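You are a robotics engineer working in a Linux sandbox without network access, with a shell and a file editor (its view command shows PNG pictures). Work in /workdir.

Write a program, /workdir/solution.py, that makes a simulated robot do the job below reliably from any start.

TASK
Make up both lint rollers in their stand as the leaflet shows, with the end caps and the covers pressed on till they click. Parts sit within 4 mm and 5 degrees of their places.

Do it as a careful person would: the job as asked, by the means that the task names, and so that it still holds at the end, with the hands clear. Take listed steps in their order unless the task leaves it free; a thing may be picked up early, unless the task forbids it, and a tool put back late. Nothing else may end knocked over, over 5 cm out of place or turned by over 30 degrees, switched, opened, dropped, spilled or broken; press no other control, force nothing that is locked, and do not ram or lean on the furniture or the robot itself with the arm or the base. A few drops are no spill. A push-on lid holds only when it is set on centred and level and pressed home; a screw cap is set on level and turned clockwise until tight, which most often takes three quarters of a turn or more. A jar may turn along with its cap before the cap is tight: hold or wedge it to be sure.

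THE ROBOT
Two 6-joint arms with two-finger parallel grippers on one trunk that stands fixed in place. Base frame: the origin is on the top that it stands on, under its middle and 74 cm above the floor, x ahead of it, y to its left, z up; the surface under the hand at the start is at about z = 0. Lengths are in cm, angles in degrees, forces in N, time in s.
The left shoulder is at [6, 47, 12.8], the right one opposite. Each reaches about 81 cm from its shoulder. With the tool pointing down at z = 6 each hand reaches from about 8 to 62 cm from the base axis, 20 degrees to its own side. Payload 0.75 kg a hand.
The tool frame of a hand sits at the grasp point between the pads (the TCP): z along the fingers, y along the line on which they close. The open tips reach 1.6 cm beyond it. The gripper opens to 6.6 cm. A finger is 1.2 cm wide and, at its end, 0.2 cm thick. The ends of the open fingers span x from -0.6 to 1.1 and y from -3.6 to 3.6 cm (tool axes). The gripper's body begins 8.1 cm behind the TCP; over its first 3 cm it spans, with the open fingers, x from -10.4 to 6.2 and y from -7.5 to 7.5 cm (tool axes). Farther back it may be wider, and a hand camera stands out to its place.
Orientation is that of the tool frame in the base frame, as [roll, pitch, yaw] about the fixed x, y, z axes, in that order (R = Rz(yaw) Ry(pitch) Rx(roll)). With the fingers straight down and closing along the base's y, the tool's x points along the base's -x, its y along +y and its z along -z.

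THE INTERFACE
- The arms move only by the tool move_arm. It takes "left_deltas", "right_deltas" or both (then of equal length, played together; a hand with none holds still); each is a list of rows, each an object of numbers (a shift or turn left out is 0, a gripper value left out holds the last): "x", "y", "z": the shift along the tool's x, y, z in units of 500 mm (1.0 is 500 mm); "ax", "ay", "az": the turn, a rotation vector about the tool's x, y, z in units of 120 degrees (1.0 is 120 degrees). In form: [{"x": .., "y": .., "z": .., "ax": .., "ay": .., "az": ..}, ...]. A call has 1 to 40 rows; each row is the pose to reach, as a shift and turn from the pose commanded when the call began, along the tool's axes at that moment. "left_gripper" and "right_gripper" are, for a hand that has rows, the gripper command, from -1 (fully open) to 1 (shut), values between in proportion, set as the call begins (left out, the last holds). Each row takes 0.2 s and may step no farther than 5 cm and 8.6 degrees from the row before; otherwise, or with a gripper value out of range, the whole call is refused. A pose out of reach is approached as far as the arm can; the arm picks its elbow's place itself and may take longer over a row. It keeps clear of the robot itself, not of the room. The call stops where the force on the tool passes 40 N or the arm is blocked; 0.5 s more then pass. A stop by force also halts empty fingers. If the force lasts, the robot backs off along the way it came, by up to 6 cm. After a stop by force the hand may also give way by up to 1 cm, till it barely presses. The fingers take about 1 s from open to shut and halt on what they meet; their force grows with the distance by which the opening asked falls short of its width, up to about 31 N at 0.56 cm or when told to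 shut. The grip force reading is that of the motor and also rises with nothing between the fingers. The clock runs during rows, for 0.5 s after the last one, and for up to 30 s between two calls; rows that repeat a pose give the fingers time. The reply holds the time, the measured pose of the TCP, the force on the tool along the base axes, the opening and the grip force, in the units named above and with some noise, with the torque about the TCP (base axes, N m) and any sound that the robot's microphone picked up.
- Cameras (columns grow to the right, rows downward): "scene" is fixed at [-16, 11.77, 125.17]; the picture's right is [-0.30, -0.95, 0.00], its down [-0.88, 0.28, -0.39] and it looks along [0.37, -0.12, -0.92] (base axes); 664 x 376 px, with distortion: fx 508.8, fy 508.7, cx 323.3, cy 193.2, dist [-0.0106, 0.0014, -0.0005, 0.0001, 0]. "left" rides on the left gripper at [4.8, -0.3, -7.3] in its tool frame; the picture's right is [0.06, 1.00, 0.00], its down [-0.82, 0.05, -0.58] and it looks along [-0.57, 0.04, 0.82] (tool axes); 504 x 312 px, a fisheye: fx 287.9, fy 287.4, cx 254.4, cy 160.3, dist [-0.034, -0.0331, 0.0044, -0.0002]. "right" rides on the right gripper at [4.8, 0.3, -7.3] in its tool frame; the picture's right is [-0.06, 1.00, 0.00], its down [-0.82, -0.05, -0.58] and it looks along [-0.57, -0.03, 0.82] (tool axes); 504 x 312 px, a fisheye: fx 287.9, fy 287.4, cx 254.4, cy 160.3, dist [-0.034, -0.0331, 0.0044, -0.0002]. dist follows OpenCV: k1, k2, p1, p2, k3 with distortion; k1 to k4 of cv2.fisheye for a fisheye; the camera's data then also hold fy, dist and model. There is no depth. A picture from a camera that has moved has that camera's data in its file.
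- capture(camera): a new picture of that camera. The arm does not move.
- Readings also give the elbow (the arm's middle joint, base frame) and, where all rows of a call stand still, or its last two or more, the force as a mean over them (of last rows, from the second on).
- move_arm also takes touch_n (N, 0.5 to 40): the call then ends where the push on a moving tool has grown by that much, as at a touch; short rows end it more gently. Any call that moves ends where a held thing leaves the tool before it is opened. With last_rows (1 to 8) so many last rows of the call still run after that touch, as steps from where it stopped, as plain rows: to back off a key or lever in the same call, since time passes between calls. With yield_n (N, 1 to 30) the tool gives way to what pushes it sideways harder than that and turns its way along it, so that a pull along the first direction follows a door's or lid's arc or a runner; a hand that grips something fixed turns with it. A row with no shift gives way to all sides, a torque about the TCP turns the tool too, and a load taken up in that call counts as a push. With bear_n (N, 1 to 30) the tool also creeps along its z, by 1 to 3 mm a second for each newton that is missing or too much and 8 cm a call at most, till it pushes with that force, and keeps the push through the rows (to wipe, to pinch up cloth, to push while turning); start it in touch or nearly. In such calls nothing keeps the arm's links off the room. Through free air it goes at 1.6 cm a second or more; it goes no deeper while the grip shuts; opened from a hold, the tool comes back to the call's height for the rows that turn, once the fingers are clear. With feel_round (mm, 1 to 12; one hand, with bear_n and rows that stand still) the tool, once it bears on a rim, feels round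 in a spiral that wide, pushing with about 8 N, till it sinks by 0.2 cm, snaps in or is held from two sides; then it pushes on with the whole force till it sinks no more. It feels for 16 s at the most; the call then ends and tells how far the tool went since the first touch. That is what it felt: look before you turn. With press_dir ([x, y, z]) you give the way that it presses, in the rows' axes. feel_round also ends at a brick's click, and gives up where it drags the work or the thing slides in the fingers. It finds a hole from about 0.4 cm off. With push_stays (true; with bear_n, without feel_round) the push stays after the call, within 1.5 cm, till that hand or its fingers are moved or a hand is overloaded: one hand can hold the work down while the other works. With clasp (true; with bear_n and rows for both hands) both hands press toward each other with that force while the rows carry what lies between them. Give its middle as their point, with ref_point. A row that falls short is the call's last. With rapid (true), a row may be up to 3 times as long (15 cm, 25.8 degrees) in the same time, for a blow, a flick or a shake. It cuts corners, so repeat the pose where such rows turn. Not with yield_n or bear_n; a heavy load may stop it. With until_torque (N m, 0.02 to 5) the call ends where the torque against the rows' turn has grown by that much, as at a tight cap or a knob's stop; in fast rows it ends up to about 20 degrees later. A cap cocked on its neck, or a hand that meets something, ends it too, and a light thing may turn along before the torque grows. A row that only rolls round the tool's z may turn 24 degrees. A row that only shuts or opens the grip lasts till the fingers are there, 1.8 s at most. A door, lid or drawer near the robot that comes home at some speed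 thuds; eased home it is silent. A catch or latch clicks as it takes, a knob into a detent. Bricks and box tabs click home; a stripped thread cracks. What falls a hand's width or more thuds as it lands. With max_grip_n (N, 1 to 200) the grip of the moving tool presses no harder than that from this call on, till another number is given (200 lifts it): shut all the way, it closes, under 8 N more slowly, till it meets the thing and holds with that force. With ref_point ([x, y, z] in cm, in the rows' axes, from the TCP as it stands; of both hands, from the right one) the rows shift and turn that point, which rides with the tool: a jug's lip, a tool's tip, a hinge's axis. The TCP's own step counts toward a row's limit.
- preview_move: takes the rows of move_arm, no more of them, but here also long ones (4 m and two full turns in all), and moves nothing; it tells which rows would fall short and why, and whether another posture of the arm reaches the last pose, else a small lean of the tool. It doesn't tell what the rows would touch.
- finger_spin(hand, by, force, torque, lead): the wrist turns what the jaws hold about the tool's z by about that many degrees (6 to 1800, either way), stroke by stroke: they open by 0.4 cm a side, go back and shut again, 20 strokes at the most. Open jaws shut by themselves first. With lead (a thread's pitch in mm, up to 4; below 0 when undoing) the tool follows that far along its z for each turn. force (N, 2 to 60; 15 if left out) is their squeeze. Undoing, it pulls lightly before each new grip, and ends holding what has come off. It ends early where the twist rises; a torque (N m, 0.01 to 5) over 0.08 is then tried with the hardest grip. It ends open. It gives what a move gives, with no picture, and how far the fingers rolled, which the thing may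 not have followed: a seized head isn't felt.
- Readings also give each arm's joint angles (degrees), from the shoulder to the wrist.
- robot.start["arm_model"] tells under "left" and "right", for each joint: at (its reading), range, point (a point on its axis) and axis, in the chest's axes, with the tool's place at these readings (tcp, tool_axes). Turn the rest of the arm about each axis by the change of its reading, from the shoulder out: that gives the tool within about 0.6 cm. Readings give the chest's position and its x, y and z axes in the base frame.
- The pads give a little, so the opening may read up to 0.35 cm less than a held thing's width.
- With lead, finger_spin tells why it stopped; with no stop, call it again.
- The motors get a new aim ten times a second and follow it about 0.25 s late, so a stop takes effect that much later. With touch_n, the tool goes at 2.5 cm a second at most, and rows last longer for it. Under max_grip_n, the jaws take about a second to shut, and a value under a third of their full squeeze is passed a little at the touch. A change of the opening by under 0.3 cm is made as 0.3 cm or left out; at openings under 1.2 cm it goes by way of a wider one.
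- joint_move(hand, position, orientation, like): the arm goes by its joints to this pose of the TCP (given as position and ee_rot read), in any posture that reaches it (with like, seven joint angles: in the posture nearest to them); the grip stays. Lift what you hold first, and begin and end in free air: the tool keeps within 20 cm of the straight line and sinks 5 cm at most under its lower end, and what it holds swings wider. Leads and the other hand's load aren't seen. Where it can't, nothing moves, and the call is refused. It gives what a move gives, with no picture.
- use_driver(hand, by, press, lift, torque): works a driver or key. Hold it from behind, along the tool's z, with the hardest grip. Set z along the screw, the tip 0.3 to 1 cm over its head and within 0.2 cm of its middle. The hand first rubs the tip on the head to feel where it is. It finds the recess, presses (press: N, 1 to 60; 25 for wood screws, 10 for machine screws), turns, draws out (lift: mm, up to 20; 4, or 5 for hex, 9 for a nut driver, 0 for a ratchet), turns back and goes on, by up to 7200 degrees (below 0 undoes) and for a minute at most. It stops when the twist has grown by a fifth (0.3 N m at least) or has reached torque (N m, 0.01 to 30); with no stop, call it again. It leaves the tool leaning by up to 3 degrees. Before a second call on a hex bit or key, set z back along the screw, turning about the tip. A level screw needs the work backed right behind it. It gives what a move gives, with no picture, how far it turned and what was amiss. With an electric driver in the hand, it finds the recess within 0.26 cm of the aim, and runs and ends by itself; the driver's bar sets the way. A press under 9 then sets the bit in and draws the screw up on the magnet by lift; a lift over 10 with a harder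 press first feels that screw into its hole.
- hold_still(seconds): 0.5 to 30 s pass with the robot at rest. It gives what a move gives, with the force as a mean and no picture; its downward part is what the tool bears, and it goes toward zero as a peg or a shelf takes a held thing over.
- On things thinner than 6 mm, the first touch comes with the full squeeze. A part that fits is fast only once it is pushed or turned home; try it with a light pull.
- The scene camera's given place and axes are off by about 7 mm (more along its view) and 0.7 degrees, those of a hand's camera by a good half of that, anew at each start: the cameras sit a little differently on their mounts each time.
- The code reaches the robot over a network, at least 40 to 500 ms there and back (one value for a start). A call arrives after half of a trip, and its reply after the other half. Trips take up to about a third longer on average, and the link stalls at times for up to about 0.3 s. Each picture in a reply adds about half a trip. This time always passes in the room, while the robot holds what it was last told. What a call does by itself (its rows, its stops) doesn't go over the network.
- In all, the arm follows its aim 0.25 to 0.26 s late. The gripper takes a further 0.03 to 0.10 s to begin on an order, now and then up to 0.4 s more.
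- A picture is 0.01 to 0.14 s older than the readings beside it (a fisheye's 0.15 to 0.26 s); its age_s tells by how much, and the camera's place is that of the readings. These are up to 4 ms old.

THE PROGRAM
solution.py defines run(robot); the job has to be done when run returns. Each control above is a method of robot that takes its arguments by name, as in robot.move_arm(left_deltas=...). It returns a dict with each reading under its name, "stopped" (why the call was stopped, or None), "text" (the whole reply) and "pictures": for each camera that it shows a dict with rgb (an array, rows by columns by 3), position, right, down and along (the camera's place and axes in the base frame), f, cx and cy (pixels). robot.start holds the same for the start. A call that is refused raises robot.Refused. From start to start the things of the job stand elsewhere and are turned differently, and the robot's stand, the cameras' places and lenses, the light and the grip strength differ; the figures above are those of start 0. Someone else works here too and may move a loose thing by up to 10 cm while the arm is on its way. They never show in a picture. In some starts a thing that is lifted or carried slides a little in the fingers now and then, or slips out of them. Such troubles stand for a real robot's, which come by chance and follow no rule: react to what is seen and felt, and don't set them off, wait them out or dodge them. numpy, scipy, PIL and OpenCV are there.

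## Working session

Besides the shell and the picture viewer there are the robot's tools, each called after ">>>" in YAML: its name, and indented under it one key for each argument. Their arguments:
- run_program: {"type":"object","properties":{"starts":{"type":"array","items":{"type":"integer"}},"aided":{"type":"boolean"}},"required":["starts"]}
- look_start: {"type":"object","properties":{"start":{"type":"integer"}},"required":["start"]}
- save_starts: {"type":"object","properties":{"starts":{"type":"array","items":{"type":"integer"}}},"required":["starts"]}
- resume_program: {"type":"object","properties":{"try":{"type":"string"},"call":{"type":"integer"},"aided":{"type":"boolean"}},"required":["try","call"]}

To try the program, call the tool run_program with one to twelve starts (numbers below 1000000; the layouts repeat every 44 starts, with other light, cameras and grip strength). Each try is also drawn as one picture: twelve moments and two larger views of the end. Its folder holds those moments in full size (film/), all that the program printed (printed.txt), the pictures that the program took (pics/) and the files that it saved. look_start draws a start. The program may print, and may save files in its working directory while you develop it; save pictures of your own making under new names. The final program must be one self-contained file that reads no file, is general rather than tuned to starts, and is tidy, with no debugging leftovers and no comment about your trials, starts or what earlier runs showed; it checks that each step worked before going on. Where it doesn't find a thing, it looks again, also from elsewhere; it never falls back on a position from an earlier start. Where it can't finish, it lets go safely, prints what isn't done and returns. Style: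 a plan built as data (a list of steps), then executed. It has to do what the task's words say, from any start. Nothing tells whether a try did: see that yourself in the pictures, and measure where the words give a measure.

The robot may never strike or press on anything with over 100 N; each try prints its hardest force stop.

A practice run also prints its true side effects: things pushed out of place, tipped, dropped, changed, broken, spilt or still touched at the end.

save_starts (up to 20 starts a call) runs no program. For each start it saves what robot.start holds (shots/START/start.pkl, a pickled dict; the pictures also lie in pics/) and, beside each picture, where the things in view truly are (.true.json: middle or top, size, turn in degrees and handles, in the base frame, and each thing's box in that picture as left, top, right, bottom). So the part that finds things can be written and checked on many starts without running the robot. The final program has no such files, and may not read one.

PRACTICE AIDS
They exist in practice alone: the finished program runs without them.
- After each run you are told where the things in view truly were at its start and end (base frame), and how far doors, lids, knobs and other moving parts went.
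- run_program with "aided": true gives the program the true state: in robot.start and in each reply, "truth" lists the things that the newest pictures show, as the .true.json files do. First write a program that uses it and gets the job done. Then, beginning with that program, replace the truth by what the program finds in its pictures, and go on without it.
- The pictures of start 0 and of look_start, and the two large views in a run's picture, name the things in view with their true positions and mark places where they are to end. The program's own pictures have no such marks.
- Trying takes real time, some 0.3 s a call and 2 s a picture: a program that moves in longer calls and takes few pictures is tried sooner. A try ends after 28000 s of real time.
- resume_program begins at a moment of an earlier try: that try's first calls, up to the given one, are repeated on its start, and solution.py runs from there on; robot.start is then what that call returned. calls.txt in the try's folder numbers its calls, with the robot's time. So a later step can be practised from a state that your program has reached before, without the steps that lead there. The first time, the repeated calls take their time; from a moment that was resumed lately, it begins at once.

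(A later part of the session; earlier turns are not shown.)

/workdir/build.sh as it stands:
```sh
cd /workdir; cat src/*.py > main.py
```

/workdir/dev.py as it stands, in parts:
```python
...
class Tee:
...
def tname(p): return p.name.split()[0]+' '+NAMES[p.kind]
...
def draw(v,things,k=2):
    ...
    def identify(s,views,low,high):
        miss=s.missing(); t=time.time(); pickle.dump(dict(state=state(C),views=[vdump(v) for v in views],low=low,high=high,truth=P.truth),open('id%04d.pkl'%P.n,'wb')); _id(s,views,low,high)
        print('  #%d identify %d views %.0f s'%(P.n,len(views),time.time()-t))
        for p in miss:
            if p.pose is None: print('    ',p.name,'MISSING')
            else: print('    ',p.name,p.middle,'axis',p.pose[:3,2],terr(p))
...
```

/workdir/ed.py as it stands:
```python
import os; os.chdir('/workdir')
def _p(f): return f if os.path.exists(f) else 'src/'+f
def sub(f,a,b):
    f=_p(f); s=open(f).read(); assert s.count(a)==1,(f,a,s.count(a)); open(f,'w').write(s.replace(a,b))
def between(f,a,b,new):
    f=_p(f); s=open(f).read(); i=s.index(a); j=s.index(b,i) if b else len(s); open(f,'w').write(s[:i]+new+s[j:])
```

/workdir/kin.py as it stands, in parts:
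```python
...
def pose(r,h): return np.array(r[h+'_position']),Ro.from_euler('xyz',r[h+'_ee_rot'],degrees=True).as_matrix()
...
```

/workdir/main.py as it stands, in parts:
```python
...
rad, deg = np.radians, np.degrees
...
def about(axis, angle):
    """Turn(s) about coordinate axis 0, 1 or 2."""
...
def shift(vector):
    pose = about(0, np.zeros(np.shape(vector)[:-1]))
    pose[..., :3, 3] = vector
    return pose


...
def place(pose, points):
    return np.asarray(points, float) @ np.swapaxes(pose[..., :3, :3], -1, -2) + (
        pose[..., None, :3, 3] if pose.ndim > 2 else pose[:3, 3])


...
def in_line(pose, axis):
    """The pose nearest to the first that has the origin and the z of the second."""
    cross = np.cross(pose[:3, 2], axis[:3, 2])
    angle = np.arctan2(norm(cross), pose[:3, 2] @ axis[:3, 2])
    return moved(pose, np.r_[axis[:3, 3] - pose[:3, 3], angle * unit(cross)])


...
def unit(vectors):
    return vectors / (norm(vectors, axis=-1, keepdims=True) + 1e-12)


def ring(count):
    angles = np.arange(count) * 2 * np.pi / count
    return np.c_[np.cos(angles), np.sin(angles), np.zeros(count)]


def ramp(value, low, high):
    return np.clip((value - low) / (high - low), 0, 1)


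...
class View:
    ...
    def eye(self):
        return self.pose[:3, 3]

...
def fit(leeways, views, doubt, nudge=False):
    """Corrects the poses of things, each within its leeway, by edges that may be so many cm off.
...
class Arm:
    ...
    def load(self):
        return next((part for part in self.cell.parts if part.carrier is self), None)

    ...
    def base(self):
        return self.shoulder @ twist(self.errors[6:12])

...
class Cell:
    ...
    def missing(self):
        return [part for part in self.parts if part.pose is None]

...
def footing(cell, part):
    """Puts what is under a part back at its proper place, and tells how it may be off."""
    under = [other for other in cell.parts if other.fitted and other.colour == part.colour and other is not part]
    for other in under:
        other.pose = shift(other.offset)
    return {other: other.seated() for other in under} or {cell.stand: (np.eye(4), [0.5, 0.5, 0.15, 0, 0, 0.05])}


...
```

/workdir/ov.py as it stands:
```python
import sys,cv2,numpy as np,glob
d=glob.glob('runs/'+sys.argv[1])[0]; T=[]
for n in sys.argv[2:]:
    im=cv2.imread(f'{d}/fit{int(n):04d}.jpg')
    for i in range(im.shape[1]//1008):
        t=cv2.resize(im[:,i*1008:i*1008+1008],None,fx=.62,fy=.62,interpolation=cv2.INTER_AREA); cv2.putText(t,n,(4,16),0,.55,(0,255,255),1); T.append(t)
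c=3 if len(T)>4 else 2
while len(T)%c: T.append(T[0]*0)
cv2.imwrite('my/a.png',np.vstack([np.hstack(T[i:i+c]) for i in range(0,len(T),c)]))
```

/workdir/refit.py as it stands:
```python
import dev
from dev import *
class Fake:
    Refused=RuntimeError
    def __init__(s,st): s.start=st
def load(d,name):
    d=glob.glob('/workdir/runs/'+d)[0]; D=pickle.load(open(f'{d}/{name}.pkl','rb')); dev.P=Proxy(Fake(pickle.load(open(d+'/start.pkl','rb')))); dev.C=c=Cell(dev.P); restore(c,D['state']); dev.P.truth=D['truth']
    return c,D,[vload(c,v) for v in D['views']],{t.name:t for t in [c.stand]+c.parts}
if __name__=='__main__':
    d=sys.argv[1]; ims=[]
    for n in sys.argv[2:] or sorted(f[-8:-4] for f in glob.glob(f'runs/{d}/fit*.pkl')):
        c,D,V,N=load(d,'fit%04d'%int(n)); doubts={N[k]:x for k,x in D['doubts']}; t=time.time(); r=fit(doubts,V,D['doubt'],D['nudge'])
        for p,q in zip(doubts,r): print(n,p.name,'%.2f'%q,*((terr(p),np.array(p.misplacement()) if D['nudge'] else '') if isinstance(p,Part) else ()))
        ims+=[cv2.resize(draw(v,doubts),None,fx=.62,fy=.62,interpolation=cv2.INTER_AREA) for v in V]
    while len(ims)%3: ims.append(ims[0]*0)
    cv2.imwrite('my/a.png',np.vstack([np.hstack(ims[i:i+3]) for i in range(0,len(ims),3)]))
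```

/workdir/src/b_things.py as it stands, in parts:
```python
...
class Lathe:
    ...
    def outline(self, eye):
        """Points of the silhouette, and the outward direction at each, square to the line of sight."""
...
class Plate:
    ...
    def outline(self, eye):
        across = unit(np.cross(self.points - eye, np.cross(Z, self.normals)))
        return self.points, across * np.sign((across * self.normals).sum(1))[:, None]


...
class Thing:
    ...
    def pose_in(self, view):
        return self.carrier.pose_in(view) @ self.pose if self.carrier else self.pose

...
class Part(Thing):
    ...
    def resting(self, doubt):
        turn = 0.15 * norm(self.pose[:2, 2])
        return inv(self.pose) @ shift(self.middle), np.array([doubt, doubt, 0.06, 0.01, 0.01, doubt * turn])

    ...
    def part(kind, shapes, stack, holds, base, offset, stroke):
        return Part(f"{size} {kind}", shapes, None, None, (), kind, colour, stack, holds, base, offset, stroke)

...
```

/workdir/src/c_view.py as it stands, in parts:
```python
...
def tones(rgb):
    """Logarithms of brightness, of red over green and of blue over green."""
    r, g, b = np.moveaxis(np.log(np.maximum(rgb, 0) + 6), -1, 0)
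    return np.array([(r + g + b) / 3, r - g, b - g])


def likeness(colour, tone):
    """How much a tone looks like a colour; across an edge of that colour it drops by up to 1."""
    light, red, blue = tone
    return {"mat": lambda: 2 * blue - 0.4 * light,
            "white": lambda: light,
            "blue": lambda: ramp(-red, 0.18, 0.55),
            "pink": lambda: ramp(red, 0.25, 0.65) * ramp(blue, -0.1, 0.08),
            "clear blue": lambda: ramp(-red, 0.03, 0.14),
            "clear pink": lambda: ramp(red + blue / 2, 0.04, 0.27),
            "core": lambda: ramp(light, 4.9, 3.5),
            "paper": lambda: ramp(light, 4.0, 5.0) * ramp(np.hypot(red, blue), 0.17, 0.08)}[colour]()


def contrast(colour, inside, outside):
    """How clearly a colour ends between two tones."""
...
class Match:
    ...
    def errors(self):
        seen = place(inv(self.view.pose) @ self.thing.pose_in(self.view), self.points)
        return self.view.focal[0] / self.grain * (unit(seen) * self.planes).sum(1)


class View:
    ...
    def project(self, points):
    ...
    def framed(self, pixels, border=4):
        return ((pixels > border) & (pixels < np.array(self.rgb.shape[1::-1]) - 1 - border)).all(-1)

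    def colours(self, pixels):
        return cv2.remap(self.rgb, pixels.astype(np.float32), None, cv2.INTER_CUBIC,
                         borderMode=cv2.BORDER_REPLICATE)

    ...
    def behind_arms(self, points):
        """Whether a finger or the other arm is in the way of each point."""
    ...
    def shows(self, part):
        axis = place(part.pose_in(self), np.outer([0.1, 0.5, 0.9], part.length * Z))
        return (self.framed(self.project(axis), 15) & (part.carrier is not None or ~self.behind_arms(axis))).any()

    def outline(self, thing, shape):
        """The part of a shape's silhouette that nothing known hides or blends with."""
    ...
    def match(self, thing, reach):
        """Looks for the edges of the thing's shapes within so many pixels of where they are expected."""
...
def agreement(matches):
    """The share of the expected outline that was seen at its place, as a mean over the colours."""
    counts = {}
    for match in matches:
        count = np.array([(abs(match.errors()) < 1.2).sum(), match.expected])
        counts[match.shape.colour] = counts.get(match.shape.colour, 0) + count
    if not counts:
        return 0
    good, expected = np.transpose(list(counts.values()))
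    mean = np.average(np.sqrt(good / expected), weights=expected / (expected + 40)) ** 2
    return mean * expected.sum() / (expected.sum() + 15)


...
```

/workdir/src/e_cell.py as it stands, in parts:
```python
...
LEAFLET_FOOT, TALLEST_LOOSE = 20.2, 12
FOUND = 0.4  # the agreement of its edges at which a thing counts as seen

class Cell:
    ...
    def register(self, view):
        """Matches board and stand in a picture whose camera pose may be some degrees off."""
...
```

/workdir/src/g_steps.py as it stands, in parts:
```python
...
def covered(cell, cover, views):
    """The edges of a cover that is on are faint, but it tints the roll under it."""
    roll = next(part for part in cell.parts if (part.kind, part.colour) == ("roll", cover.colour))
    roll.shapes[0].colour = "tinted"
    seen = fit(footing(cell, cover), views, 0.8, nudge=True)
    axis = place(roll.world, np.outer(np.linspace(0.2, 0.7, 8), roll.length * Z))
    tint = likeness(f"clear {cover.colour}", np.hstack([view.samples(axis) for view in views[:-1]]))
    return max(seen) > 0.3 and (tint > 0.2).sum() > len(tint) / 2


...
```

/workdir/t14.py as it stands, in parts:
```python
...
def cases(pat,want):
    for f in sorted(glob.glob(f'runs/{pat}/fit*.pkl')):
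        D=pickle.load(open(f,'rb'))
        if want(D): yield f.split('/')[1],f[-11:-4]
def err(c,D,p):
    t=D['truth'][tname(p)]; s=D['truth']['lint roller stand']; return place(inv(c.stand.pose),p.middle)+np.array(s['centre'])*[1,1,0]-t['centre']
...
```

```bash
cd /workdir && python3 ov.py 019_start39 719 748 858; grep -n "#858" runs/019_start39/log.txt | cut -c1-150
```

```text
414:  #858 fit large handle 0.40 moved 0.15 cm 2.5 deg true [30.1, 3.8, 12.3] tilt 0 (#858) err [0.09 0.04 0.09] mis [0.42 0.13 2.5 ]
415:  #858 fit large roll 0.56 moved 0.32 cm 2.5 deg true [30.1, 3.7, 16.6] tilt 0 (#858) err [0.11 0.39 0.05] mis [ 0.07 -0.03  0.  ]
416:  #858 fit large cap 0.09 moved 0.50 cm 2.5 deg true [30.1, 3.8, 22.5] tilt 0 (#858) err [0.12 0.48 0.13] mis [ 0.   -0.05  0.  ]
417:  #858 covered True tint 1.00 of 16 top off [0.13 0.54] true [30.1, 3.8, 17.4] tilt 0 (#858) err [0.11 0.26 0.15]
```

View /workdir/my/a.png

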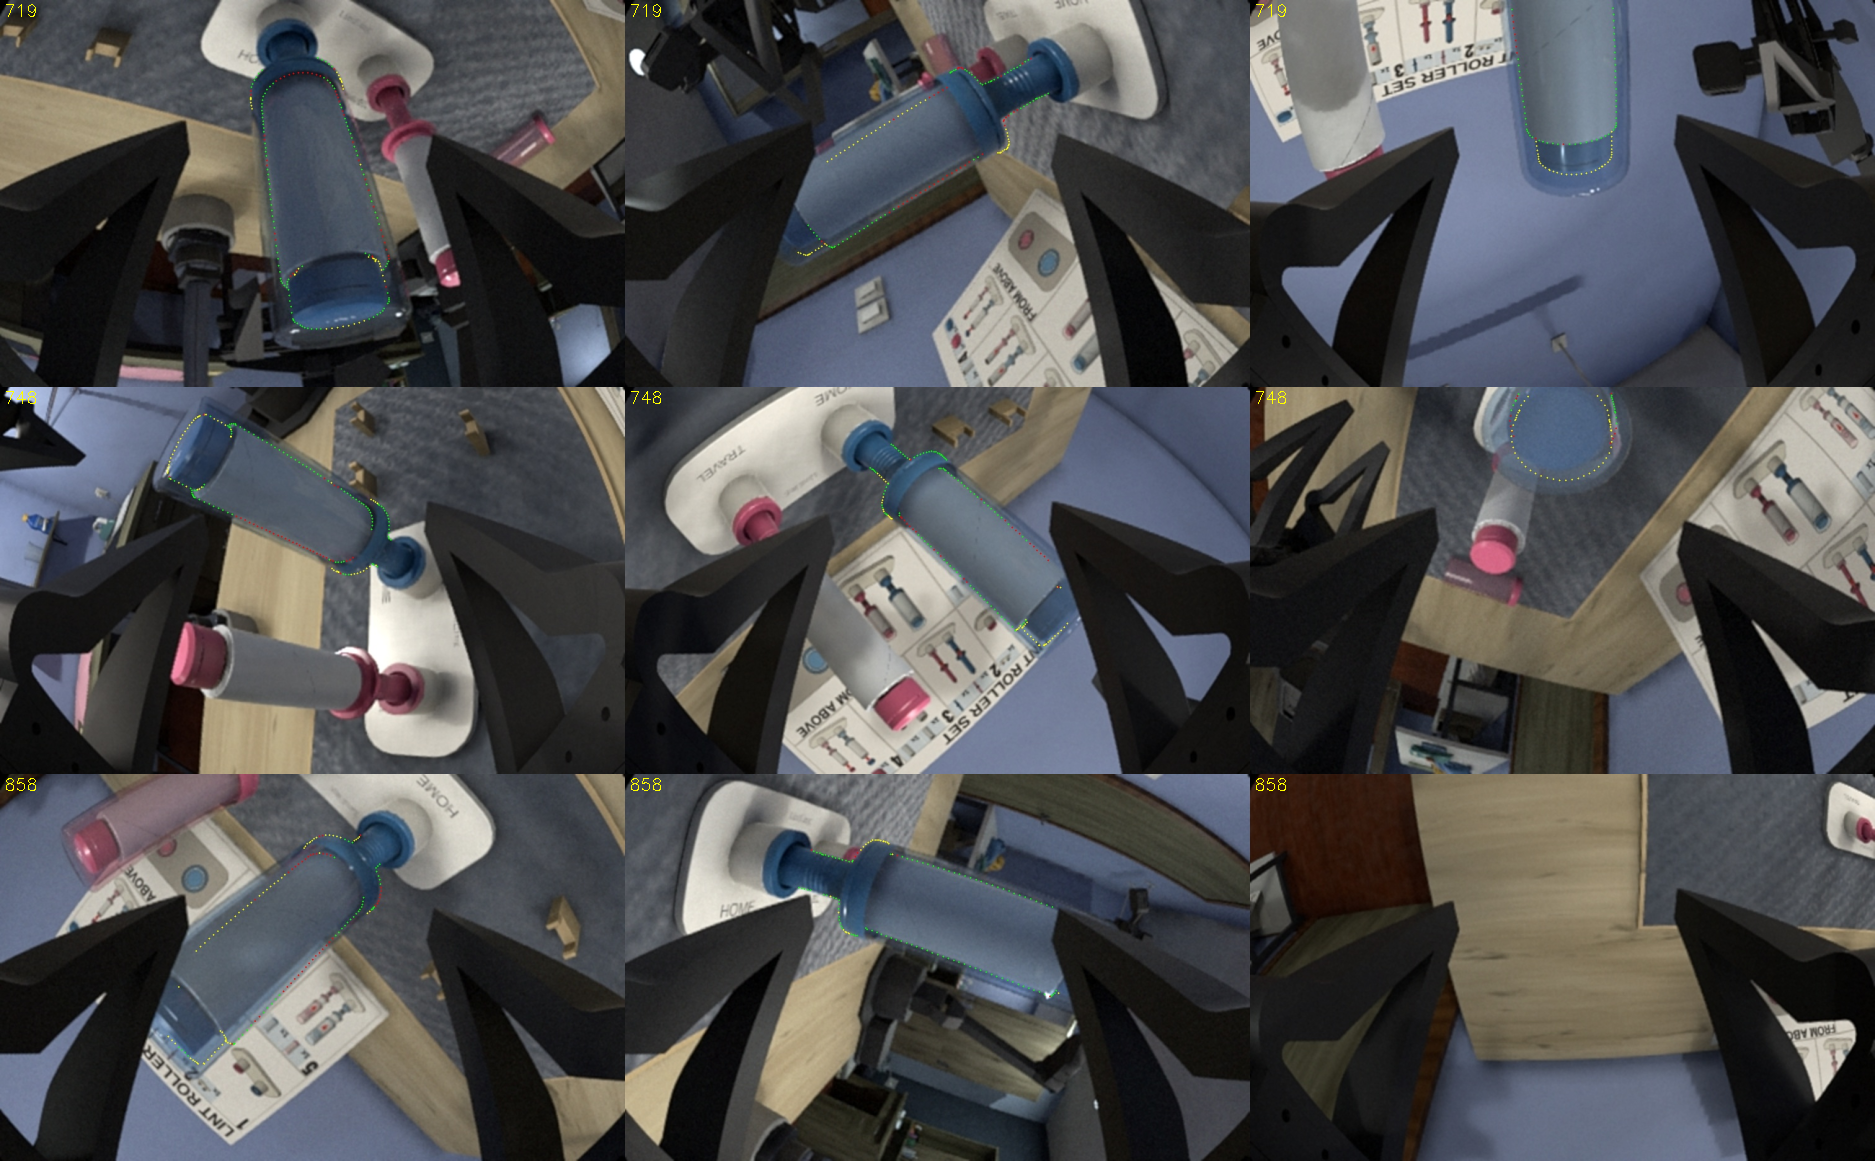

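```bash
cd /workdir && cat > t16.py <<'EOF'
from t14 import *
for f in sorted(glob.glob('runs/01[789]*/log.txt')):
    d=f.split('/')[1]
    for l in open(f):
        m=re.match(r'\s*#(\d+) covered',l)
        if not m or not os.path.exists(f'runs/{d}/fit{int(m[1]):04d}.pkl'): continue
        out=[]
        for doubt,lean in ((0.25,0),(0.8,0),(0.25,2),(0.8,2)):
            c,D,V,N=load(d,'fit%04d'%int(m[1])); h=N[D['doubts'][0][0]]; cover=N[h.name.split()[0]+' cover']; N[h.name.split()[0]+' roll'].shapes[0].colour='tinted'
            cap=N[h.name.split()[0]+' cap']; lw=footing(c,cover); h.pose=h.pose@about(2,int(m[1]))@about(0,rad(lean))
            q=fit(lw,V,doubt,True); e=err(c,D,cap); out.append('%.2f %.2f %.2f e%.2f'%(*q,norm(e[:2])))
        t=D['truth']; true=np.array(t[tname(cap)]['centre'])-t['lint roller stand']['centre']-h.offset
        print(d[:3],d[9:],m[1],h.name[0],'%.1f'%norm(true[:2]),' | '.join(out),flush=True)
EOF
python3 t16.py
```

```text
019 1 602 l 0.0 0.39 0.41 0.23 e0.13 | 0.39 0.38 0.20 e0.12 | 0.39 0.33 0.22 e0.13 | 0.39 0.38 0.20 e0.13
019 1 636 l 0.0 0.49 0.80 0.08 e0.11 | 0.47 0.80 0.08 e0.10 | 0.44 0.76 0.08 e0.19 | 0.49 0.81 0.08 e0.11
019 1 731 s 0.0 0.81 0.65 0.74 e0.10 | 0.81 0.64 0.70 e0.10 | 0.81 0.64 0.74 e0.09 | 0.81 0.64 0.70 e0.09
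019 1 765 s 0.0 0.82 0.46 0.64 e0.08 | 0.82 0.78 0.53 e0.11 | 0.82 0.38 0.54 e0.22 | 0.82 0.38 0.61 e0.11
019 1 780 l 0.0 0.40 0.46 0.13 e0.17 | 0.40 0.40 0.13 e0.24 | 0.34 0.28 0.09 e0.53 | 0.34 0.42 0.13 e0.47
019 1 793 s 0.0 0.87 0.81 0.63 e0.05 | 0.88 0.81 0.65 e0.05 | 0.88 0.80 0.63 e0.03 | 0.88 0.82 0.65 e0.05
019 12 591 l 0.0 0.58 0.80 0.11 e0.05 | 0.56 0.78 0.07 e0.05 | 0.51 0.48 0.07 e0.48 | 0.56 0.79 0.09 e0.06
019 12 626 l 0.0 0.59 0.64 0.08 e0.11 | 0.64 0.63 0.08 e0.14 | 0.53 0.58 0.08 e0.70 | 0.61 0.65 0.08 e0.25
019 12 695 s 0.0 0.85 0.82 0.66 e0.06 | 0.83 0.81 0.66 e0.05 | 0.83 0.79 0.68 e0.05 | 0.84 0.83 0.66 e0.05
019 12 727 s 0.0 0.87 0.35 0.54 e0.08 | 0.86 0.33 0.55 e0.10 | 0.85 0.34 0.35 e0.18 | 0.87 0.36 0.54 e0.09
019 12 738 l 0.0 0.63 0.61 0.05 e0.07 | 0.61 0.60 0.08 e0.06 | 0.62 0.58 0.05 e0.08 | 0.61 0.60 0.06 e0.08
019 12 751 s 0.0 0.84 0.83 0.64 e0.09 | 0.84 0.84 0.62 e0.10 | 0.85 0.82 0.62 e0.10 | 0.84 0.83 0.61 e0.10
019 2 610 l 0.0 0.37 0.55 0.13 e0.06 | 0.36 0.51 0.15 e0.06 | 0.31 0.45 0.10 e0.49 | 0.37 0.51 0.15 e0.06
019 2 645 l 0.0 0.49 0.45 0.02 e0.07 | 0.47 0.50 0.03 e0.08 | 0.45 0.34 0.03 e0.35 | 0.47 0.48 0.02 e0.23
019 2 711 s 0.0 0.83 0.47 0.74 e0.06 | 0.82 0.48 0.75 e0.06 | 0.81 0.62 0.74 e0.06 | 0.82 0.48 0.75 e0.06
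019 2 745 s 0.0 0.66 0.35 0.55 e0.11 | 0.65 0.28 0.58 e0.11 | 0.65 0.43 0.24 e0.33 | 0.65 0.33 0.56 e0.10
019 2 756 l 0.0 0.41 0.55 0.18 e0.03 | 0.42 0.55 0.19 e0.02 | 0.30 0.25 0.16 e0.31 | 0.42 0.56 0.18 e0.01
019 2 770 s 0.0 0.78 0.82 0.57 e0.03 | 0.79 0.75 0.56 e0.04 | 0.78 0.83 0.55 e0.02 | 0.79 0.81 0.54 e0.03
019 39 719 l 0.0 0.50 0.60 0.38 e0.06 | 0.42 0.46 0.29 e0.37 | 0.42 0.37 0.21 e0.72 | 0.42 0.48 0.30 e0.38
019 39 748 l 0.0 0.54 0.58 0.09 e0.29 | 0.51 0.62 0.09 e0.18 | 0.52 0.57 0.09 e0.31 | 0.53 0.60 0.08 e0.34
019 39 813 s 0.1 0.82 0.58 0.72 e0.12 | 0.82 0.57 0.75 e0.12 | 0.81 0.56 0.72 e0.12 | 0.82 0.57 0.75 e0.12
019 39 847 s 0.0 0.84 0.36 0.59 e0.08 | 0.84 0.39 0.59 e0.09 | 0.82 0.36 0.59 e0.09 | 0.84 0.37 0.59 e0.09
019 39 858 l 0.0 0.48 0.64 0.20 e0.14 | 0.36 0.54 0.09 e0.51 | 0.19 0.38 0.08 e0.66 | 0.38 0.53 0.04 e0.54
019 39 889 l 0.0 0.42 0.59 0.21 e0.07 | 0.42 0.57 0.23 e0.07 | 0.27 0.45 0.13 e0.56 | 0.38 0.54 0.12 e0.33
019 39 907 s 0.0 0.79 0.53 0.54 e0.09 | 0.78 0.53 0.52 e0.09 | 0.80 0.53 0.48 e0.08 | 0.77 0.52 0.51 e0.10
019 4 610 l 0.0 0.55 0.86 0.13 e0.05 | 0.56 0.86 0.13 e0.05 | 0.54 0.50 0.14 e0.20 | 0.56 0.86 0.13 e0.05
019 4 642 l 0.0 0.47 0.57 0.08 e0.08 | 0.47 0.56 0.08 e0.09 | 0.41 0.27 0.03 e0.70 | 0.47 0.58 0.08 e0.07
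019 4 711 s 0.0 0.78 0.57 0.72 e0.08 | 0.79 0.57 0.71 e0.08 | 0.79 0.57 0.72 e0.07 | 0.78 0.58 0.73 e0.08
019 4 743 s 0.0 0.72 0.30 0.41 e0.15 | 0.74 0.27 0.40 e0.20 | 0.70 0.23 0.25 e0.11 | 0.75 0.27 0.41 e0.19
019 4 759 l 0.0 0.63 0.68 0.08 e0.10 | 0.62 0.69 0.16 e0.11 | 0.44 0.32 0.09 e0.67 | 0.57 0.40 0.07 e0.41
019 4 773 s 0.0 0.81 0.39 0.27 e0.10 | 0.81 0.40 0.30 e0.10 | 0.81 0.42 0.26 e0.11 | 0.80 0.40 0.32 e0.10
019 40 601 l 0.0 0.66 0.37 0.28 e0.14 | 0.66 0.36 0.28 e0.09 | 0.63 0.26 0.17 e0.48 | 0.68 0.35 0.27 e0.10
019 40 635 l 0.0 0.61 0.73 0.10 e0.16 | 0.62 0.68 0.10 e0.10 | 0.58 0.60 0.08 e0.22 | 0.61 0.68 0.08 e0.10
019 40 699 s 0.1 0.79 0.77 0.54 e0.11 | 0.82 0.77 0.54 e0.12 | 0.79 0.77 0.57 e0.09 | 0.80 0.77 0.57 e0.10
019 40 732 s 0.0 0.73 0.31 0.54 e0.06 | 0.74 0.31 0.53 e0.06 | 0.74 0.31 0.52 e0.07 | 0.74 0.32 0.54 e0.07
019 40 745 l 0.0 0.32 0.28 0.11 e0.16 | 0.31 0.28 0.10 e0.25 | 0.33 0.29 0.10 e0.32 | 0.34 0.30 0.10 e0.33
019 40 771 l 0.0 0.47 0.54 0.14 e0.22 | 0.48 0.51 0.19 e0.18 | 0.44 0.37 0.08 e0.25 | 0.48 0.68 0.19 e0.23
019 40 786 s 0.0 0.69 0.59 0.65 e0.05 | 0.69 0.59 0.65 e0.05 | 0.69 0.56 0.59 e0.05 | 0.70 0.61 0.66 e0.05
019 43 612 l 0.0 0.61 0.53 0.30 e0.07 | 0.61 0.56 0.30 e0.08 | 0.60 0.55 0.21 e0.14 | 0.61 0.55 0.31 e0.07
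019 43 648 l 0.0 0.64 0.83 0.01 e0.08 | 0.65 0.82 0.02 e0.10 | 0.62 0.67 0.02 e0.06 | 0.65 0.83 0.01 e0.07
019 43 715 s 0.0 0.81 0.59 0.62 e0.03 | 0.81 0.62 0.60 e0.03 | 0.81 0.62 0.62 e0.07 | 0.81 0.62 0.61 e0.05
019 43 750 s 0.0 0.71 0.32 0.28 e0.11 | 0.75 0.26 0.27 e0.05 | 0.75 0.28 0.23 e0.09 | 0.76 0.26 0.29 e0.04
019 43 761 l 0.0 0.52 0.55 0.32 e0.08 | 0.49 0.50 0.29 e0.27 | 0.46 0.31 0.11 e0.53 | 0.49 0.49 0.29 e0.28
019 43 786 l 0.1 0.41 0.50 0.09 e0.08 | 0.41 0.52 0.05 e0.10 | 0.42 0.47 0.08 e0.09 | 0.42 0.50 0.07 e0.09
019 43 802 s 0.0 0.79 0.66 0.78 e0.07 | 0.79 0.69 0.77 e0.07 | 0.79 0.65 0.78 e0.07 | 0.79 0.67 0.77 e0.07
```

```bash
cd /workdir && cat > t17.py <<'EOF'
from t14 import *
S={}
for d,n in cases('019*',lambda D:D['doubts'][0][0].startswith('large')):
    c,D,V,N=load(d,n); lw={N[k]:x for k,x in D['doubts']}
    cov=N['large cover']; covered_=cov.carrier is cov.base
    if covered_: N['large roll'].shapes[0].colour='tinted'
    q=fit(lw,V,0.25 if covered_ else D['doubt'],D['nudge'])
    if max(q)<.25: continue
    for t in lw:
        for s in t.shapes:
            if 'blue' not in s.colour: continue
            for v in V:
                p,a=v.outline(t,s)
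                if not len(p): continue
                P=t.pose_in(v); u=v.project(place(P,p)); o=(v.project(place(P,p+.01*a))-u)/.01; k=np.maximum(2.5,.18*norm(o,axis=1))[:,None]
                S.setdefault((t.name,s.colour,covered_),[]).append(np.vstack([tones(v.colours((u-k*unit(o))[None])[0]),tones(v.colours((u+k*unit(o))[None])[0])]).T)
pickle.dump(S,open('my/tones.pkl','wb'))
for k,x in S.items():
    x=np.vstack(x); i,o=x[:,:3].T,x[:,3:].T; P=[10,25,50,75,90]
    print(k,len(x),'in',np.percentile(-i[1],P),'step',np.percentile(o[1]-i[1],P),'pass now %.2f'%(contrast('blue',i,o)>.3).mean(),
      *['%.2f'%((np.minimum((o[1]-i[1])*g,1)*ramp(-i[1],a,b))>.3).mean() for g,a,b in ((3,.15,.3),(3,.2,.35),(2.5,.15,.4))])
EOF
python3 t17.py
```

```text
('large handle', 'blue', False) 13017 in [0.2  0.29 0.38 0.45 0.51] step [0.17 0.28 0.37 0.45 0.54] pass now 0.75 0.87 0.81 0.80
('stand', 'blue', False) 1916 in [0.34 0.38 0.43 0.48 0.52] step [0.34 0.38 0.44 0.5  0.55] pass now 0.97 0.99 0.99 0.98
('large cap', 'blue', False) 4629 in [0.2  0.3  0.41 0.48 0.52] step [0.17 0.26 0.37 0.47 0.57] pass now 0.77 0.86 0.80 0.79
('large cover', 'blue', False) 2410 in [0.08 0.22 0.36 0.45 0.5 ] step [0.06 0.17 0.3  0.4  0.5 ] pass now 0.64 0.73 0.68 0.67
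('large cover', 'clear blue', False) 4134 in [0.03 0.06 0.1  0.15 0.2 ] step [-0.24 -0.02  0.05  0.09  0.12] pass now 0.00 0.01 0.00 0.00
('large handle', 'blue', True) 2635 in [0.14 0.21 0.29 0.37 0.43] step [0.13 0.21 0.29 0.38 0.45] pass now 0.49 0.73 0.60 0.58
('large cap', 'blue', True) 2249 in [0.16 0.2  0.24 0.29 0.33] step [0.02 0.06 0.1  0.15 0.2 ] pass now 0.20 0.33 0.20 0.12
```

```bash
cd /workdir && python3 - <<'EOF'
from ed import *
sub('c_view.py','ramp(-red, 0.18, 0.55)','ramp(-red, 0.15, 0.43)')
sub('g_steps.py','''    roll.shapes[0].colour = "tinted"
    seen = fit(footing(cell, cover), views, 0.8, nudge=True)
''','''    roll.shapes[0].colour = "tinted"
    fits = [(fit(footing(cell, cover), views, doubt, nudge=True), cover.base.pose) for doubt in (0.25, 0.8)]
    seen, cover.base.pose = max(fits, key=lambda result: sum(result[0]))
''')
EOF
sh build.sh; cat > t18.py <<'EOF'
from t14 import *
import dev
for f in sorted(glob.glob('runs/%s/id*.pkl'%sys.argv[1])):
    c,D,V,N=load(f.split('/')[1],f[-10:-4]); miss=c.missing(); merits={}
    _fit=M.fit
    def spy(lw,*a,**k):
        r=_fit(lw,*a,**k); p=list(lw)[0]; merits.setdefault(p,[]).append((r[0],p.middle,p.pose[:3,2])); return r
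    M.fit=spy; c.identify(V,D['low'],D['high']); M.fit=_fit; out=[]
    for p in miss:
        if p.pose is None: out.append(p.name+' MISSING'); continue
        good=[q for q,m,a in merits[p] if norm(m-p.middle)<1 and (a@p.pose[:3,2]>.9 or p.kind in('roll','cap') and abs(a@p.pose[:3,2])>.9)]; bad=[q for q,m,a in merits[p] if not(norm(m-p.middle)<1 and (a@p.pose[:3,2]>.9 or p.kind in('roll','cap') and abs(a@p.pose[:3,2])>.9))]
        e=norm(err(c,D,p)); out.append('%s%s %.2f/%.2f%s'%(p.name[0],p.kind[:3],max(good),max(bad+[0]),' E%.1f'%e if e>.3 else ''))
    print(f[5:-4],' '.join(out),flush=True)
EOF
(python3 t18.py '019_start[12]*' > my/o1.txt 2>&1 &); python3 t18.py '019_start[34]*' > my/o2.txt 2>&1; sleep 20; cat my/o1.txt my/o2.txt
```

```text
019_start1/id0123 lhan 0.86/0.43 lrol 0.71/0.16 lcap 0.81/0.75 lcov 0.70/0.16 E0.4 shan 0.84/0.51 srol 0.60/0.19 scap 0.78/0.72 scov 0.71/0.18
019_start1/id0662 scov 0.77/0.21
019_start12/id0119 lhan 0.82/0.41 lrol 0.75/0.28 lcap 0.88/0.65 lcov 0.69/0.18 shan 0.81/0.47 srol 0.65/0.33 scap 0.81/0.70 scov 0.75/0.20
019_start2/id0119 lhan 0.82/0.37 lrol 0.75/0.19 lcap 0.82/0.72 lcov 0.72/0.17 shan 0.87/0.44 srol 0.63/0.18 scap 0.79/0.62 scov 0.72/0.19
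019_start2/id0536 lcov 0.63/0.16
019_start22/id0121 lhan 0.88/0.39 lrol 0.75/0.22 lcap 0.80/0.79 lcov 0.71/0.26 shan 0.88/0.51 srol 0.69/0.29 scap 0.84/0.73 scov 0.70/0.18
019_start39/id0125 lhan 0.78/0.39 lrol 0.61/0.14 lcap 0.80/0.81 lcov 0.73/0.17 shan 0.78/0.44 srol 0.56/0.15 scap 0.75/0.65 scov 0.67/0.16
019_start39/id0646 lcov 0.75/0.15
019_start4/id0122 lhan 0.88/0.37 lrol 0.71/0.15 lcap 0.81/0.82 lcov 0.66/0.19 shan 0.86/0.48 srol 0.56/0.17 scap 0.81/0.77 scov 0.69/0.20
019_start4/id0545 lcov 0.70/0.38
019_start40/id0123 lhan 0.83/0.43 lrol 0.70/0.17 lcap 0.80/0.56 lcov 0.62/0.17 shan 0.77/0.43 srol 0.55/0.25 scap 0.73/0.62 scov 0.69/0.19
019_start43/id0122 lhan 0.87/0.39 lrol 0.71/0.22 lcap 0.80/0.82 lcov 0.69/0.18 shan 0.79/0.41 srol 0.57/0.54 scap 0.67/0.56 scov 0.80/0.18
```

```bash
cd /workdir && cat > t19.py <<'EOF'
from t14 import *
for d,n in (('019_start4','id0122'),('019_start43','id0122'),('019_start39','id0125')):
    c,D,V,N=load(d,n); miss=c.missing(); _fit=M.fit
    def spy(lw,*a,**k):
        p=list(lw)[0]; b=p.pose[:3,2]; r=_fit(lw,*a,**k)
        if p.kind=='cap' or (p.name=='small roll' and '43' in d): print(d,p.name,'%.2f'%r[0],p.middle,b,p.pose[:3,2],err(c,D,p))
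        return r
    M.fit=spy; c.identify(V,D['low'],D['high']); M.fit=_fit
EOF
python3 t19.py
```

```text
019_start4 large cap 0.81 [41.11  0.17  1.56] [0. 0. 1.] [-0.02  0.03  1.  ] [ 0.02 -0.05 -0.04]
019_start4 large cap 0.18 [32.09 24.83  2.64] [0. 0. 1.] [0.17 0.23 0.96] [-8.6  24.76  1.04]
019_start4 large cap 0.14 [40.45 25.    1.95] [0. 0. 1.] [-0.08  0.08  0.99] [-0.23 24.79  0.35]
019_start4 large cap 0.26 [34.71 24.81  2.29] [0. 0. 1.] [0.03 0.33 0.94] [-5.98 24.69  0.69]
019_start4 large cap 0.76 [41.17  0.19  1.43] [0.87 0.5  0.  ] [ 0.78  0.11 -0.62] [ 0.09 -0.03 -0.17]
019_start4 large cap 0.82 [41.    0.24  1.53] [-0.87  0.5   0.  ] [-0.75  0.47  0.46] [-0.09  0.02 -0.07]
019_start4 large cap 0.79 [41.09  0.26  1.5 ] [0. 1. 0.] [-0.35  0.74  0.57] [ 0.    0.04 -0.1 ]
019_start4 large cap 0.19 [ 41.7  -24.59   4.01] [0.87 0.5  0.  ] [0.85 0.53 0.08] [  0.21 -24.81   2.41]
019_start4 small cap 0.81 [45.18  8.16  1.6 ] [0. 0. 1.] [-0.01 -0.01  1.  ] [ 0.02 -0.03  0.  ]
019_start4 small cap 0.00 [38.8  16.38  1.6 ] [0. 0. 1.] [-0.01  0.    1.  ] [-6.22  8.3   0.  ]
019_start4 small cap 0.07 [33.69  9.66  1.31] [0. 0. 1.] [-0.    0.03  1.  ] [-11.44   1.66  -0.29]
019_start4 small cap 0.62 [45.27  8.19  1.57] [1. 0. 0.] [0.99 0.14 0.07] [ 0.11  0.   -0.03]
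019_start4 small cap 0.77 [45.1   8.21  1.55] [-0.87  0.5   0.  ] [-0.78  0.58  0.26] [-0.06  0.02 -0.05]
019_start4 small cap 0.64 [45.19  8.21  1.51] [0. 1. 0.] [-0.03  1.    0.01] [ 0.04  0.02 -0.09]
019_start4 small cap 0.36 [ 31.6  -45.31   1.73] [-0.5   0.87  0.  ] [-0.66  0.75  0.01] [-14.42 -53.26   0.13]
019_start43 small roll 0.57 [ 20.22 -25.15   4.86] [0. 0. 1.] [-0.01  0.    1.  ] [-0.04 -0.01  0.06]
019_start43 small roll 0.10 [ 38.23 -41.43   4.42] [0. 0. 1.] [-0.03  0.12  0.99] [ 18.04 -16.22  -0.38]
019_start43 small roll 0.08 [ 39.24 -45.     3.13] [0. 0. 1.] [ 0.03 -0.07  1.  ] [ 19.06 -19.79  -1.67]
019_start43 small roll 0.09 [ 40.49 -45.33   3.4 ] [0. 0. 1.] [-0.05 -0.35  0.93] [ 20.31 -20.12  -1.4 ]
019_start43 small roll 0.54 [ 41.92 -53.57   1.77] [-0.94  0.34  0.  ] [-0.35  0.9   0.26] [ 21.77 -28.35  -3.03]
019_start43 small roll 0.15 [ 18.74 -42.74   1.74] [1. 0. 0.] [0.99 0.   0.14] [ -1.45 -17.61  -3.06]
019_start43 small roll 0.20 [ 42.29 -54.11   1.75] [0.87 0.5  0.  ] [ 0.74 -0.44 -0.5 ] [ 22.14 -28.89  -3.05]
019_start43 small roll 0.15 [38.42  2.15  3.06] [-0.94  0.34  0.  ] [-0.99  0.16 -0.05] [18.06 27.36 -1.74]
019_start43 large cap 0.80 [47.94 10.94  1.59] [0. 0. 1.] [-0.    0.01  1.  ] [ 0.05 -0.02 -0.01]
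019_start43 large cap 0.26 [27.7  28.34  2.67] [0. 0. 1.] [-0.09  0.13  0.99] [-20.26  17.3    1.07]
019_start43 large cap 0.23 [35.29 29.66  2.26] [0. 0. 1.] [-0.03  0.29  0.96] [-12.68  18.65   0.66]
019_start43 large cap 0.31 [37.32 29.89  2.17] [0. 0. 1.] [-0.    0.39  0.92] [-10.65  18.9    0.57]
019_start43 large cap 0.52 [47.9  11.05  1.52] [0. 1. 0.] [0.01 1.   0.06] [ 0.    0.09 -0.08]
019_start43 large cap 0.82 [47.98 10.91  1.44] [1. 0. 0.] [ 0.84 -0.36 -0.41] [ 0.08 -0.05 -0.16]
019_start43 large cap 0.82 [47.81 11.    1.52] [-0.87  0.5   0.  ] [-0.82  0.43  0.39] [-0.09  0.04 -0.08]
019_start43 large cap 0.57 [47.97 11.02  1.41] [0. 1. 0.] [ 0.02  0.92 -0.39] [ 0.07  0.06 -0.19]
019_start43 small cap 0.67 [49.11 -5.06  1.23] [0. 0. 1.] [ 0.43 -0.01  0.9 ] [ 0.07 -0.01 -0.07]
019_start43 small cap 0.56 [48.98 -5.06  1.31] [-0.5   0.87  0.  ] [-0.26  0.96 -0.05] [-0.06 -0.01  0.01]
019_start43 small cap 0.50 [49.16 -5.    1.1 ] [1. 0. 0.] [0.95 0.26 0.14] [ 0.12  0.05 -0.2 ]
019_start43 small cap 0.40 [49.02 -5.09  1.24] [0.5  0.87 0.  ] [ 0.4   0.92 -0.01] [-0.02 -0.05 -0.06]
019_start43 small cap 0.09 [39.81 17.7   1.9 ] [0.5  0.87 0.  ] [0.16 0.95 0.28] [-9.31 22.71  0.6 ]
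019_start39 large cap 0.80 [ 39.87 -11.42   1.6 ] [0. 0. 1.] [0.02 0.05 1.  ] [-0.   -0.05  0.  ]
019_start39 large cap 0.14 [34.67 31.34  2.16] [0. 0. 1.] [-0.  0.  1.] [-5.63 42.66  0.56]
019_start39 large cap 0.18 [31.7  32.15  1.86] [0. 0. 1.] [-0.07  0.13  0.99] [-8.62 43.44  0.26]
019_start39 large cap 0.05 [36.62 35.98  0.79] [0. 0. 1.] [-0.01 -0.02  1.  ] [-3.73 47.32 -0.81]
019_start39 large cap 0.81 [ 39.92 -11.4    1.47] [0.87 0.5  0.  ] [ 0.77  0.35 -0.54] [ 0.05 -0.03 -0.13]
019_start39 large cap 0.66 [ 39.77 -11.43   1.58] [-0.87  0.5   0.  ] [-0.84  0.18  0.51] [-0.1  -0.05 -0.02]
019_start39 large cap 0.50 [ 39.82 -11.27   1.57] [0. 1. 0.] [-0.14  0.99 -0.02] [-0.05  0.11 -0.03]
019_start39 large cap 0.16 [ 37.67 -23.21   3.03] [0.87 0.5  0.  ] [ 0.73  0.66 -0.18] [ -2.08 -11.86   1.43]
019_start39 small cap 0.75 [40.62 -3.51  1.5 ] [0. 0. 1.] [-0.18  0.04  0.98] [ 0.07 -0.03 -0.1 ]
019_start39 small cap 0.31 [39.16 15.75  3.9 ] [0. 0. 1.] [0.12 0.65 0.75] [-1.59 19.22  2.3 ]
019_start39 small cap 0.09 [24.35 14.33  2.28] [0. 0. 1.] [0.05 0.   1.  ] [-16.38  17.64   0.68]
019_start39 small cap 0.00 [35.  20.5  1.6] [0. 0. 1.] [0. 0. 1.] [-5.8  23.92  0.  ]
019_start39 small cap 0.54 [40.51 -3.47  1.58] [-0.87  0.5   0.  ] [-0.76  0.65  0.07] [-0.04  0.01 -0.02]
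019_start39 small cap 0.63 [40.62 -3.43  1.58] [0.87 0.5  0.  ] [ 0.8   0.59 -0.08] [ 0.07  0.06 -0.02]
019_start39 small cap 0.65 [40.51 -3.39  1.62] [0. 1. 0.] [-0.14  0.96  0.26] [-0.04  0.09  0.02]
019_start39 small cap 0.36 [ 37.62 -31.35   3.51] [0.87 0.5  0.  ] [0.85 0.41 0.33] [ -2.64 -27.9    1.91]
```

```bash
cd /workdir && cat > t20.py <<'EOF'
from t14 import *
c,D,V,N=load('019_start43','id0122'); print({k:t['centre'] for k,t in D['truth'].items()})
p=N['small roll']; p.pose=in_line(np.eye(4),np.eye(4)); ax=unit(np.array([-0.35,0.9,0.26])); T=np.eye(4); T[:3,2]=ax; p.pose=shift([41.92,-53.57,1.77])@in_line(np.eye(4),T)@shift(-4*Z)
near=sorted((v for v in V if v.shows(p)),key=lambda v:norm(v.eye-p.middle))[:6]; print(len(near))
ims=[cv2.resize(draw(v,[p]),None,fx=.62,fy=.62,interpolation=cv2.INTER_AREA) for v in near]
while len(ims)%3: ims.append(ims[0]*0)
cv2.imwrite('my/a.png',np.vstack([np.hstack(ims[i:i+3]) for i in range(0,len(ims),3)]))
EOF
python3 t20.py
```

```text
{'large roller handle': [32.3, 25.9, 4.2], 'large sticky roll': [37.2, -35.3, 5.8], 'small roller handle': [31.3, 15.9, 4.2], 'small sticky roll': [20.5, -25.4, 4.8], 'large end cap': [48.0, 10.8, 1.6], 'large roller cover': [41.7, -4.7, 3.4], 'small end cap': [49.2, -5.2, 1.3], 'small roller cover': [23.4, -18.8, 2.9], 'lint roller stand': [29.5, -1.0, 3.3], 'lint roller board': [32.5, -1.0, 2.2], 'lint roller leaflet': [62.0, -1.0, 13.3]}
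3
```

View /workdir/my/a.png

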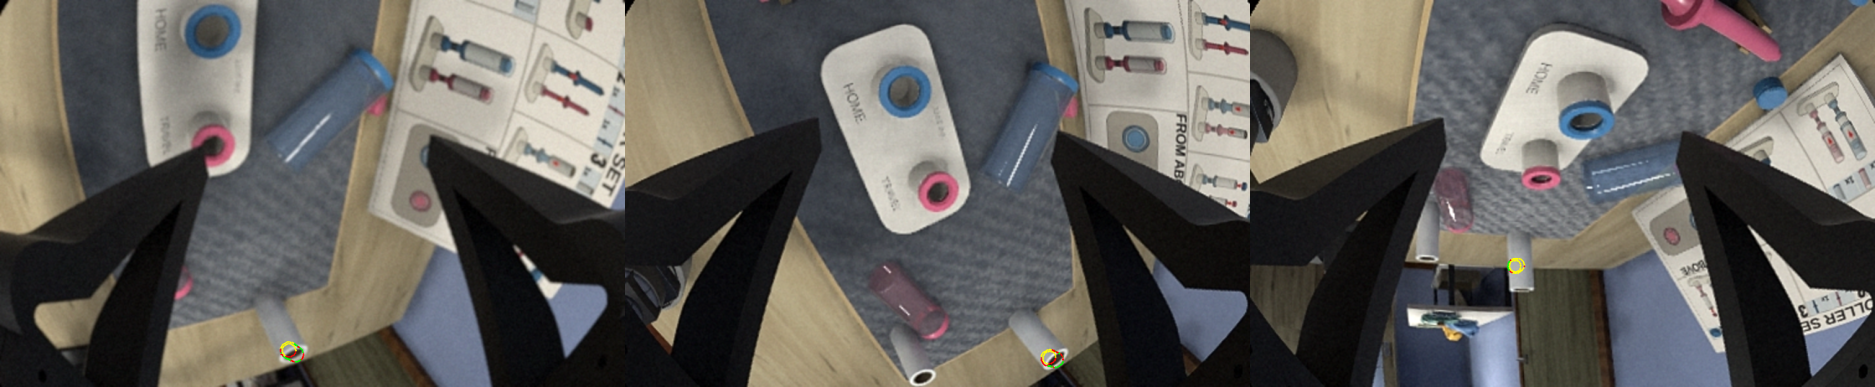

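```bash
cd /workdir && python3 - <<'EOF'
from ed import *
sub('c_view.py','''        axis = place(part.pose_in(self), np.outer([0.1, 0.5, 0.9], part.length * Z))
        return (self.framed(self.project(axis), 15) & (part.carrier is not None or ~self.behind_arms(axis))).any()
''','''        axis = place(part.pose_in(self), np.outer([0.1, 0.5, 0.9], part.length * Z))
        shown = self.framed(self.project(axis), 15) & (norm(axis - self.eye, axis=1) < 55)
        return (shown & (part.carrier is not None or ~self.behind_arms(axis))).any()
''')
EOF
sh build.sh; cat > t21.py <<'EOF'
from t14 import *
for f in sorted(glob.glob('runs/%s/id01*.pkl'%sys.argv[1])):
    c,D,V,N=load(f.split('/')[1],f[-10:-4]); _fit=M.fit; _ag=M.agreement; last={}; R={}
    def ag(ms):
        e=np.concatenate([[]]+[m.errors() for m in ms]); n=sum(m.expected for m in ms)+1e-9
        last['x']=[_ag(ms),(abs(e)<.6).sum()/n,np.exp(-(e/.7)**2).sum()/n,np.exp(-(e/1.2)**2).sum()/n]; return _ag(ms)
    def spy(lw,*a,**k):
        p=list(lw)[0]; r=_fit(lw,*a,**k)
        if p.kind=='cap' and norm(err(c,D,p))<1:
            t=D['truth'][tname(p)]['tilt']; R.setdefault(p.name,[[],[]])[int(abs(deg(np.arccos(abs(p.pose[2,2])))-t)>15)].append(last['x'])
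        return r
    M.fit=spy; M.agreement=ag; c.identify(V,D['low'],D['high']); M.fit=_fit; M.agreement=_ag
    for k,(g,b) in R.items(): print(f[5:16],k,np.max(g,0),np.max(g,0)-np.max(b+[[0]*4],0),flush=True)
EOF
(python3 t21.py '019_start[12]*' > my/o1.txt 2>&1 &); python3 t21.py '019_start[34]*' > my/o2.txt 2>&1; sleep 10; cat my/o1.txt my/o2.txt
```

```text
019_start1/ large cap [0.81 0.76 0.68 0.78] [0.06 0.31 0.24 0.15]
019_start1/ small cap [0.78 0.63 0.58 0.73] [0.05 0.12 0.1  0.09]
019_start12 large cap [0.88 0.78 0.71 0.83] [0.23 0.35 0.31 0.26]
019_start12 small cap [0.81 0.65 0.61 0.76] [0.12 0.17 0.15 0.13]
019_start2/ large cap [0.82 0.7  0.62 0.76] [0.1  0.18 0.11 0.1 ]
019_start2/ small cap [0.79 0.72 0.65 0.76] [0.17 0.31 0.26 0.21]
019_start22 large cap [0.8  0.71 0.65 0.77] [0.01 0.17 0.15 0.1 ]
019_start22 small cap [0.84 0.77 0.69 0.81] [0.11 0.25 0.2  0.15]
019_start39 large cap [0.8  0.63 0.57 0.74] [-0.02  0.07  0.06  0.02]
019_start39 small cap [0.75 0.71 0.66 0.75] [0.1  0.26 0.22 0.15]
019_start4/ large cap [0.81 0.69 0.65 0.78] [-0.    0.12  0.12  0.07]
019_start4/ small cap [0.81 0.69 0.63 0.76] [0.04 0.16 0.14 0.09]
019_start40 large cap [0.8  0.59 0.56 0.73] [0.24 0.24 0.23 0.23]
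019_start40 small cap [0.73 0.5  0.46 0.65] [0.11 0.08 0.08 0.09]
019_start43 large cap [0.8  0.67 0.61 0.75] [-0.02  0.18  0.12  0.05]
019_start43 small cap [0.67 0.48 0.45 0.61] [0.11 0.13 0.11 0.1 ]
```

```bash
cd /workdir && python3 - <<'EOF'
from ed import *
sub('c_view.py','count = np.array([(abs(match.errors()) < 1.2).sum(), match.expected])','count = np.array([np.exp(-(match.errors() / 0.9) ** 2).sum(), match.expected])')
sub('e_cell.py','FOUND = 0.4 ','FOUND = 0.33 ')
EOF
sh build.sh; cat > t22.py <<'EOF'
from t14 import *
R={}
for d,n in cases('01[89]*',lambda D:True):
    c,D,V,N=load(d,n); p=N[D['doubts'][0][0]]; lw={N[k]:x for k,x in D['doubts']}
    cov=N[p.name.split()[0]+' cover']
    if not D['nudge']:
        if D['doubt']<1 and p.kind=='cover': continue
        bad=norm(err(c,D,p))>3; R.setdefault('own '+p.kind+' bad'*int(bad),[]).append(fit({p:p.resting(D['doubt'])},V,D['doubt'])[0])
        if D['doubt']==1:
            for k in range(2):
                c,D,V,N=load(d,n); p=N[D['doubts'][0][0]]; p.pose=shift(2.5*ring(7)[int(n[3:]+str(k))%7])@p.pose; q=fit({p:p.resting(1)},V,1)[0]
                if norm(err(c,D,p))>1: R.setdefault('own '+p.kind+' shifted',[]).append(-q)
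    elif cov.carrier is cov.base:
        N[p.name.split()[0]+' roll'].shapes[0].colour='tinted'; R.setdefault('covered',[]).append(max(fit(lw,V,.25,True)))
    else:
        q=fit(lw,V,.8,True); R.setdefault('measure '+p.kind,[]).append(q[0]); R.setdefault('under '+p.kind,[]).append(max(q[1:]))
for k in sorted(R): print(k,len(R[k]),np.sort(R[k])[:6],'median %.2f'%np.median(R[k]))
for f in sorted(glob.glob('runs/019*/id01*.pkl')):
    c,D,V,N=load(f.split('/')[1],f[-10:-4]); print('register',np.sort([agreement(c.register(v)) for v in V[:16]])[[0,1,2,8]])
EOF
(python3 t22.py > my/o1.txt 2>&1 &); python3 t18.py '019_start*' > my/o2.txt 2>&1; sleep 10; cat my/o1.txt my/o2.txt
```

```text
019_start1/id0123 lhan 0.69/0.32 lrol 0.58/0.14 lcap 0.70/0.51 lcov 0.54/0.13 E0.4 shan 0.70/0.35 srol 0.47/0.14 scap 0.62/0.53 scov 0.57/0.13
019_start1/id0662 scov 0.57/0.16
019_start12/id0119 lhan 0.67/0.33 lrol 0.58/0.26 lcap 0.74/0.46 lcov 0.51/0.14 shan 0.64/0.33 srol 0.49/0.24 scap 0.65/0.51 scov 0.57/0.14
019_start2/id0119 lhan 0.66/0.29 lrol 0.56/0.18 lcap 0.66/0.56 lcov 0.57/0.11 shan 0.72/0.32 srol 0.50/0.13 scap 0.67/0.44 scov 0.52/0.15
019_start2/id0536 lcov 0.49/0.11
019_start22/id0121 lhan 0.70/0.32 lrol 0.63/0.18 lcap 0.68/0.56 lcov 0.50/0.19 shan 0.67/0.35 srol 0.54/0.25 scap 0.71/0.54 scov 0.54/0.14
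019_start39/id0125 lhan 0.60/0.29 lrol 0.51/0.19 lcap 0.62/0.58 lcov 0.54/0.12 shan 0.64/0.33 srol 0.50/0.13 scap 0.67/0.49 scov 0.47/0.12
019_start39/id0646 lcov 0.58/0.10
019_start4/id0122 lhan 0.71/0.25 lrol 0.53/0.12 lcap 0.68/0.59 lcov 0.51/0.13 shan 0.70/0.34 srol 0.42/0.15 scap 0.66/0.55 scov 0.49/0.13
019_start4/id0545 lcov 0.50/0.30
019_start40/id0123 lhan 0.67/0.33 lrol 0.52/0.14 lcap 0.61/0.39 lcov 0.43/0.12 shan 0.60/0.31 srol 0.41/0.11 scap 0.52/0.44 scov 0.48/0.14
019_start43/id0122 lhan 0.72/0.31 lrol 0.48/0.13 lcap 0.65/0.57 lcov 0.54/0.13 shan 0.63/0.29 srol 0.44/0.11 scap 0.50/0.39 scov 0.60/0.14
```

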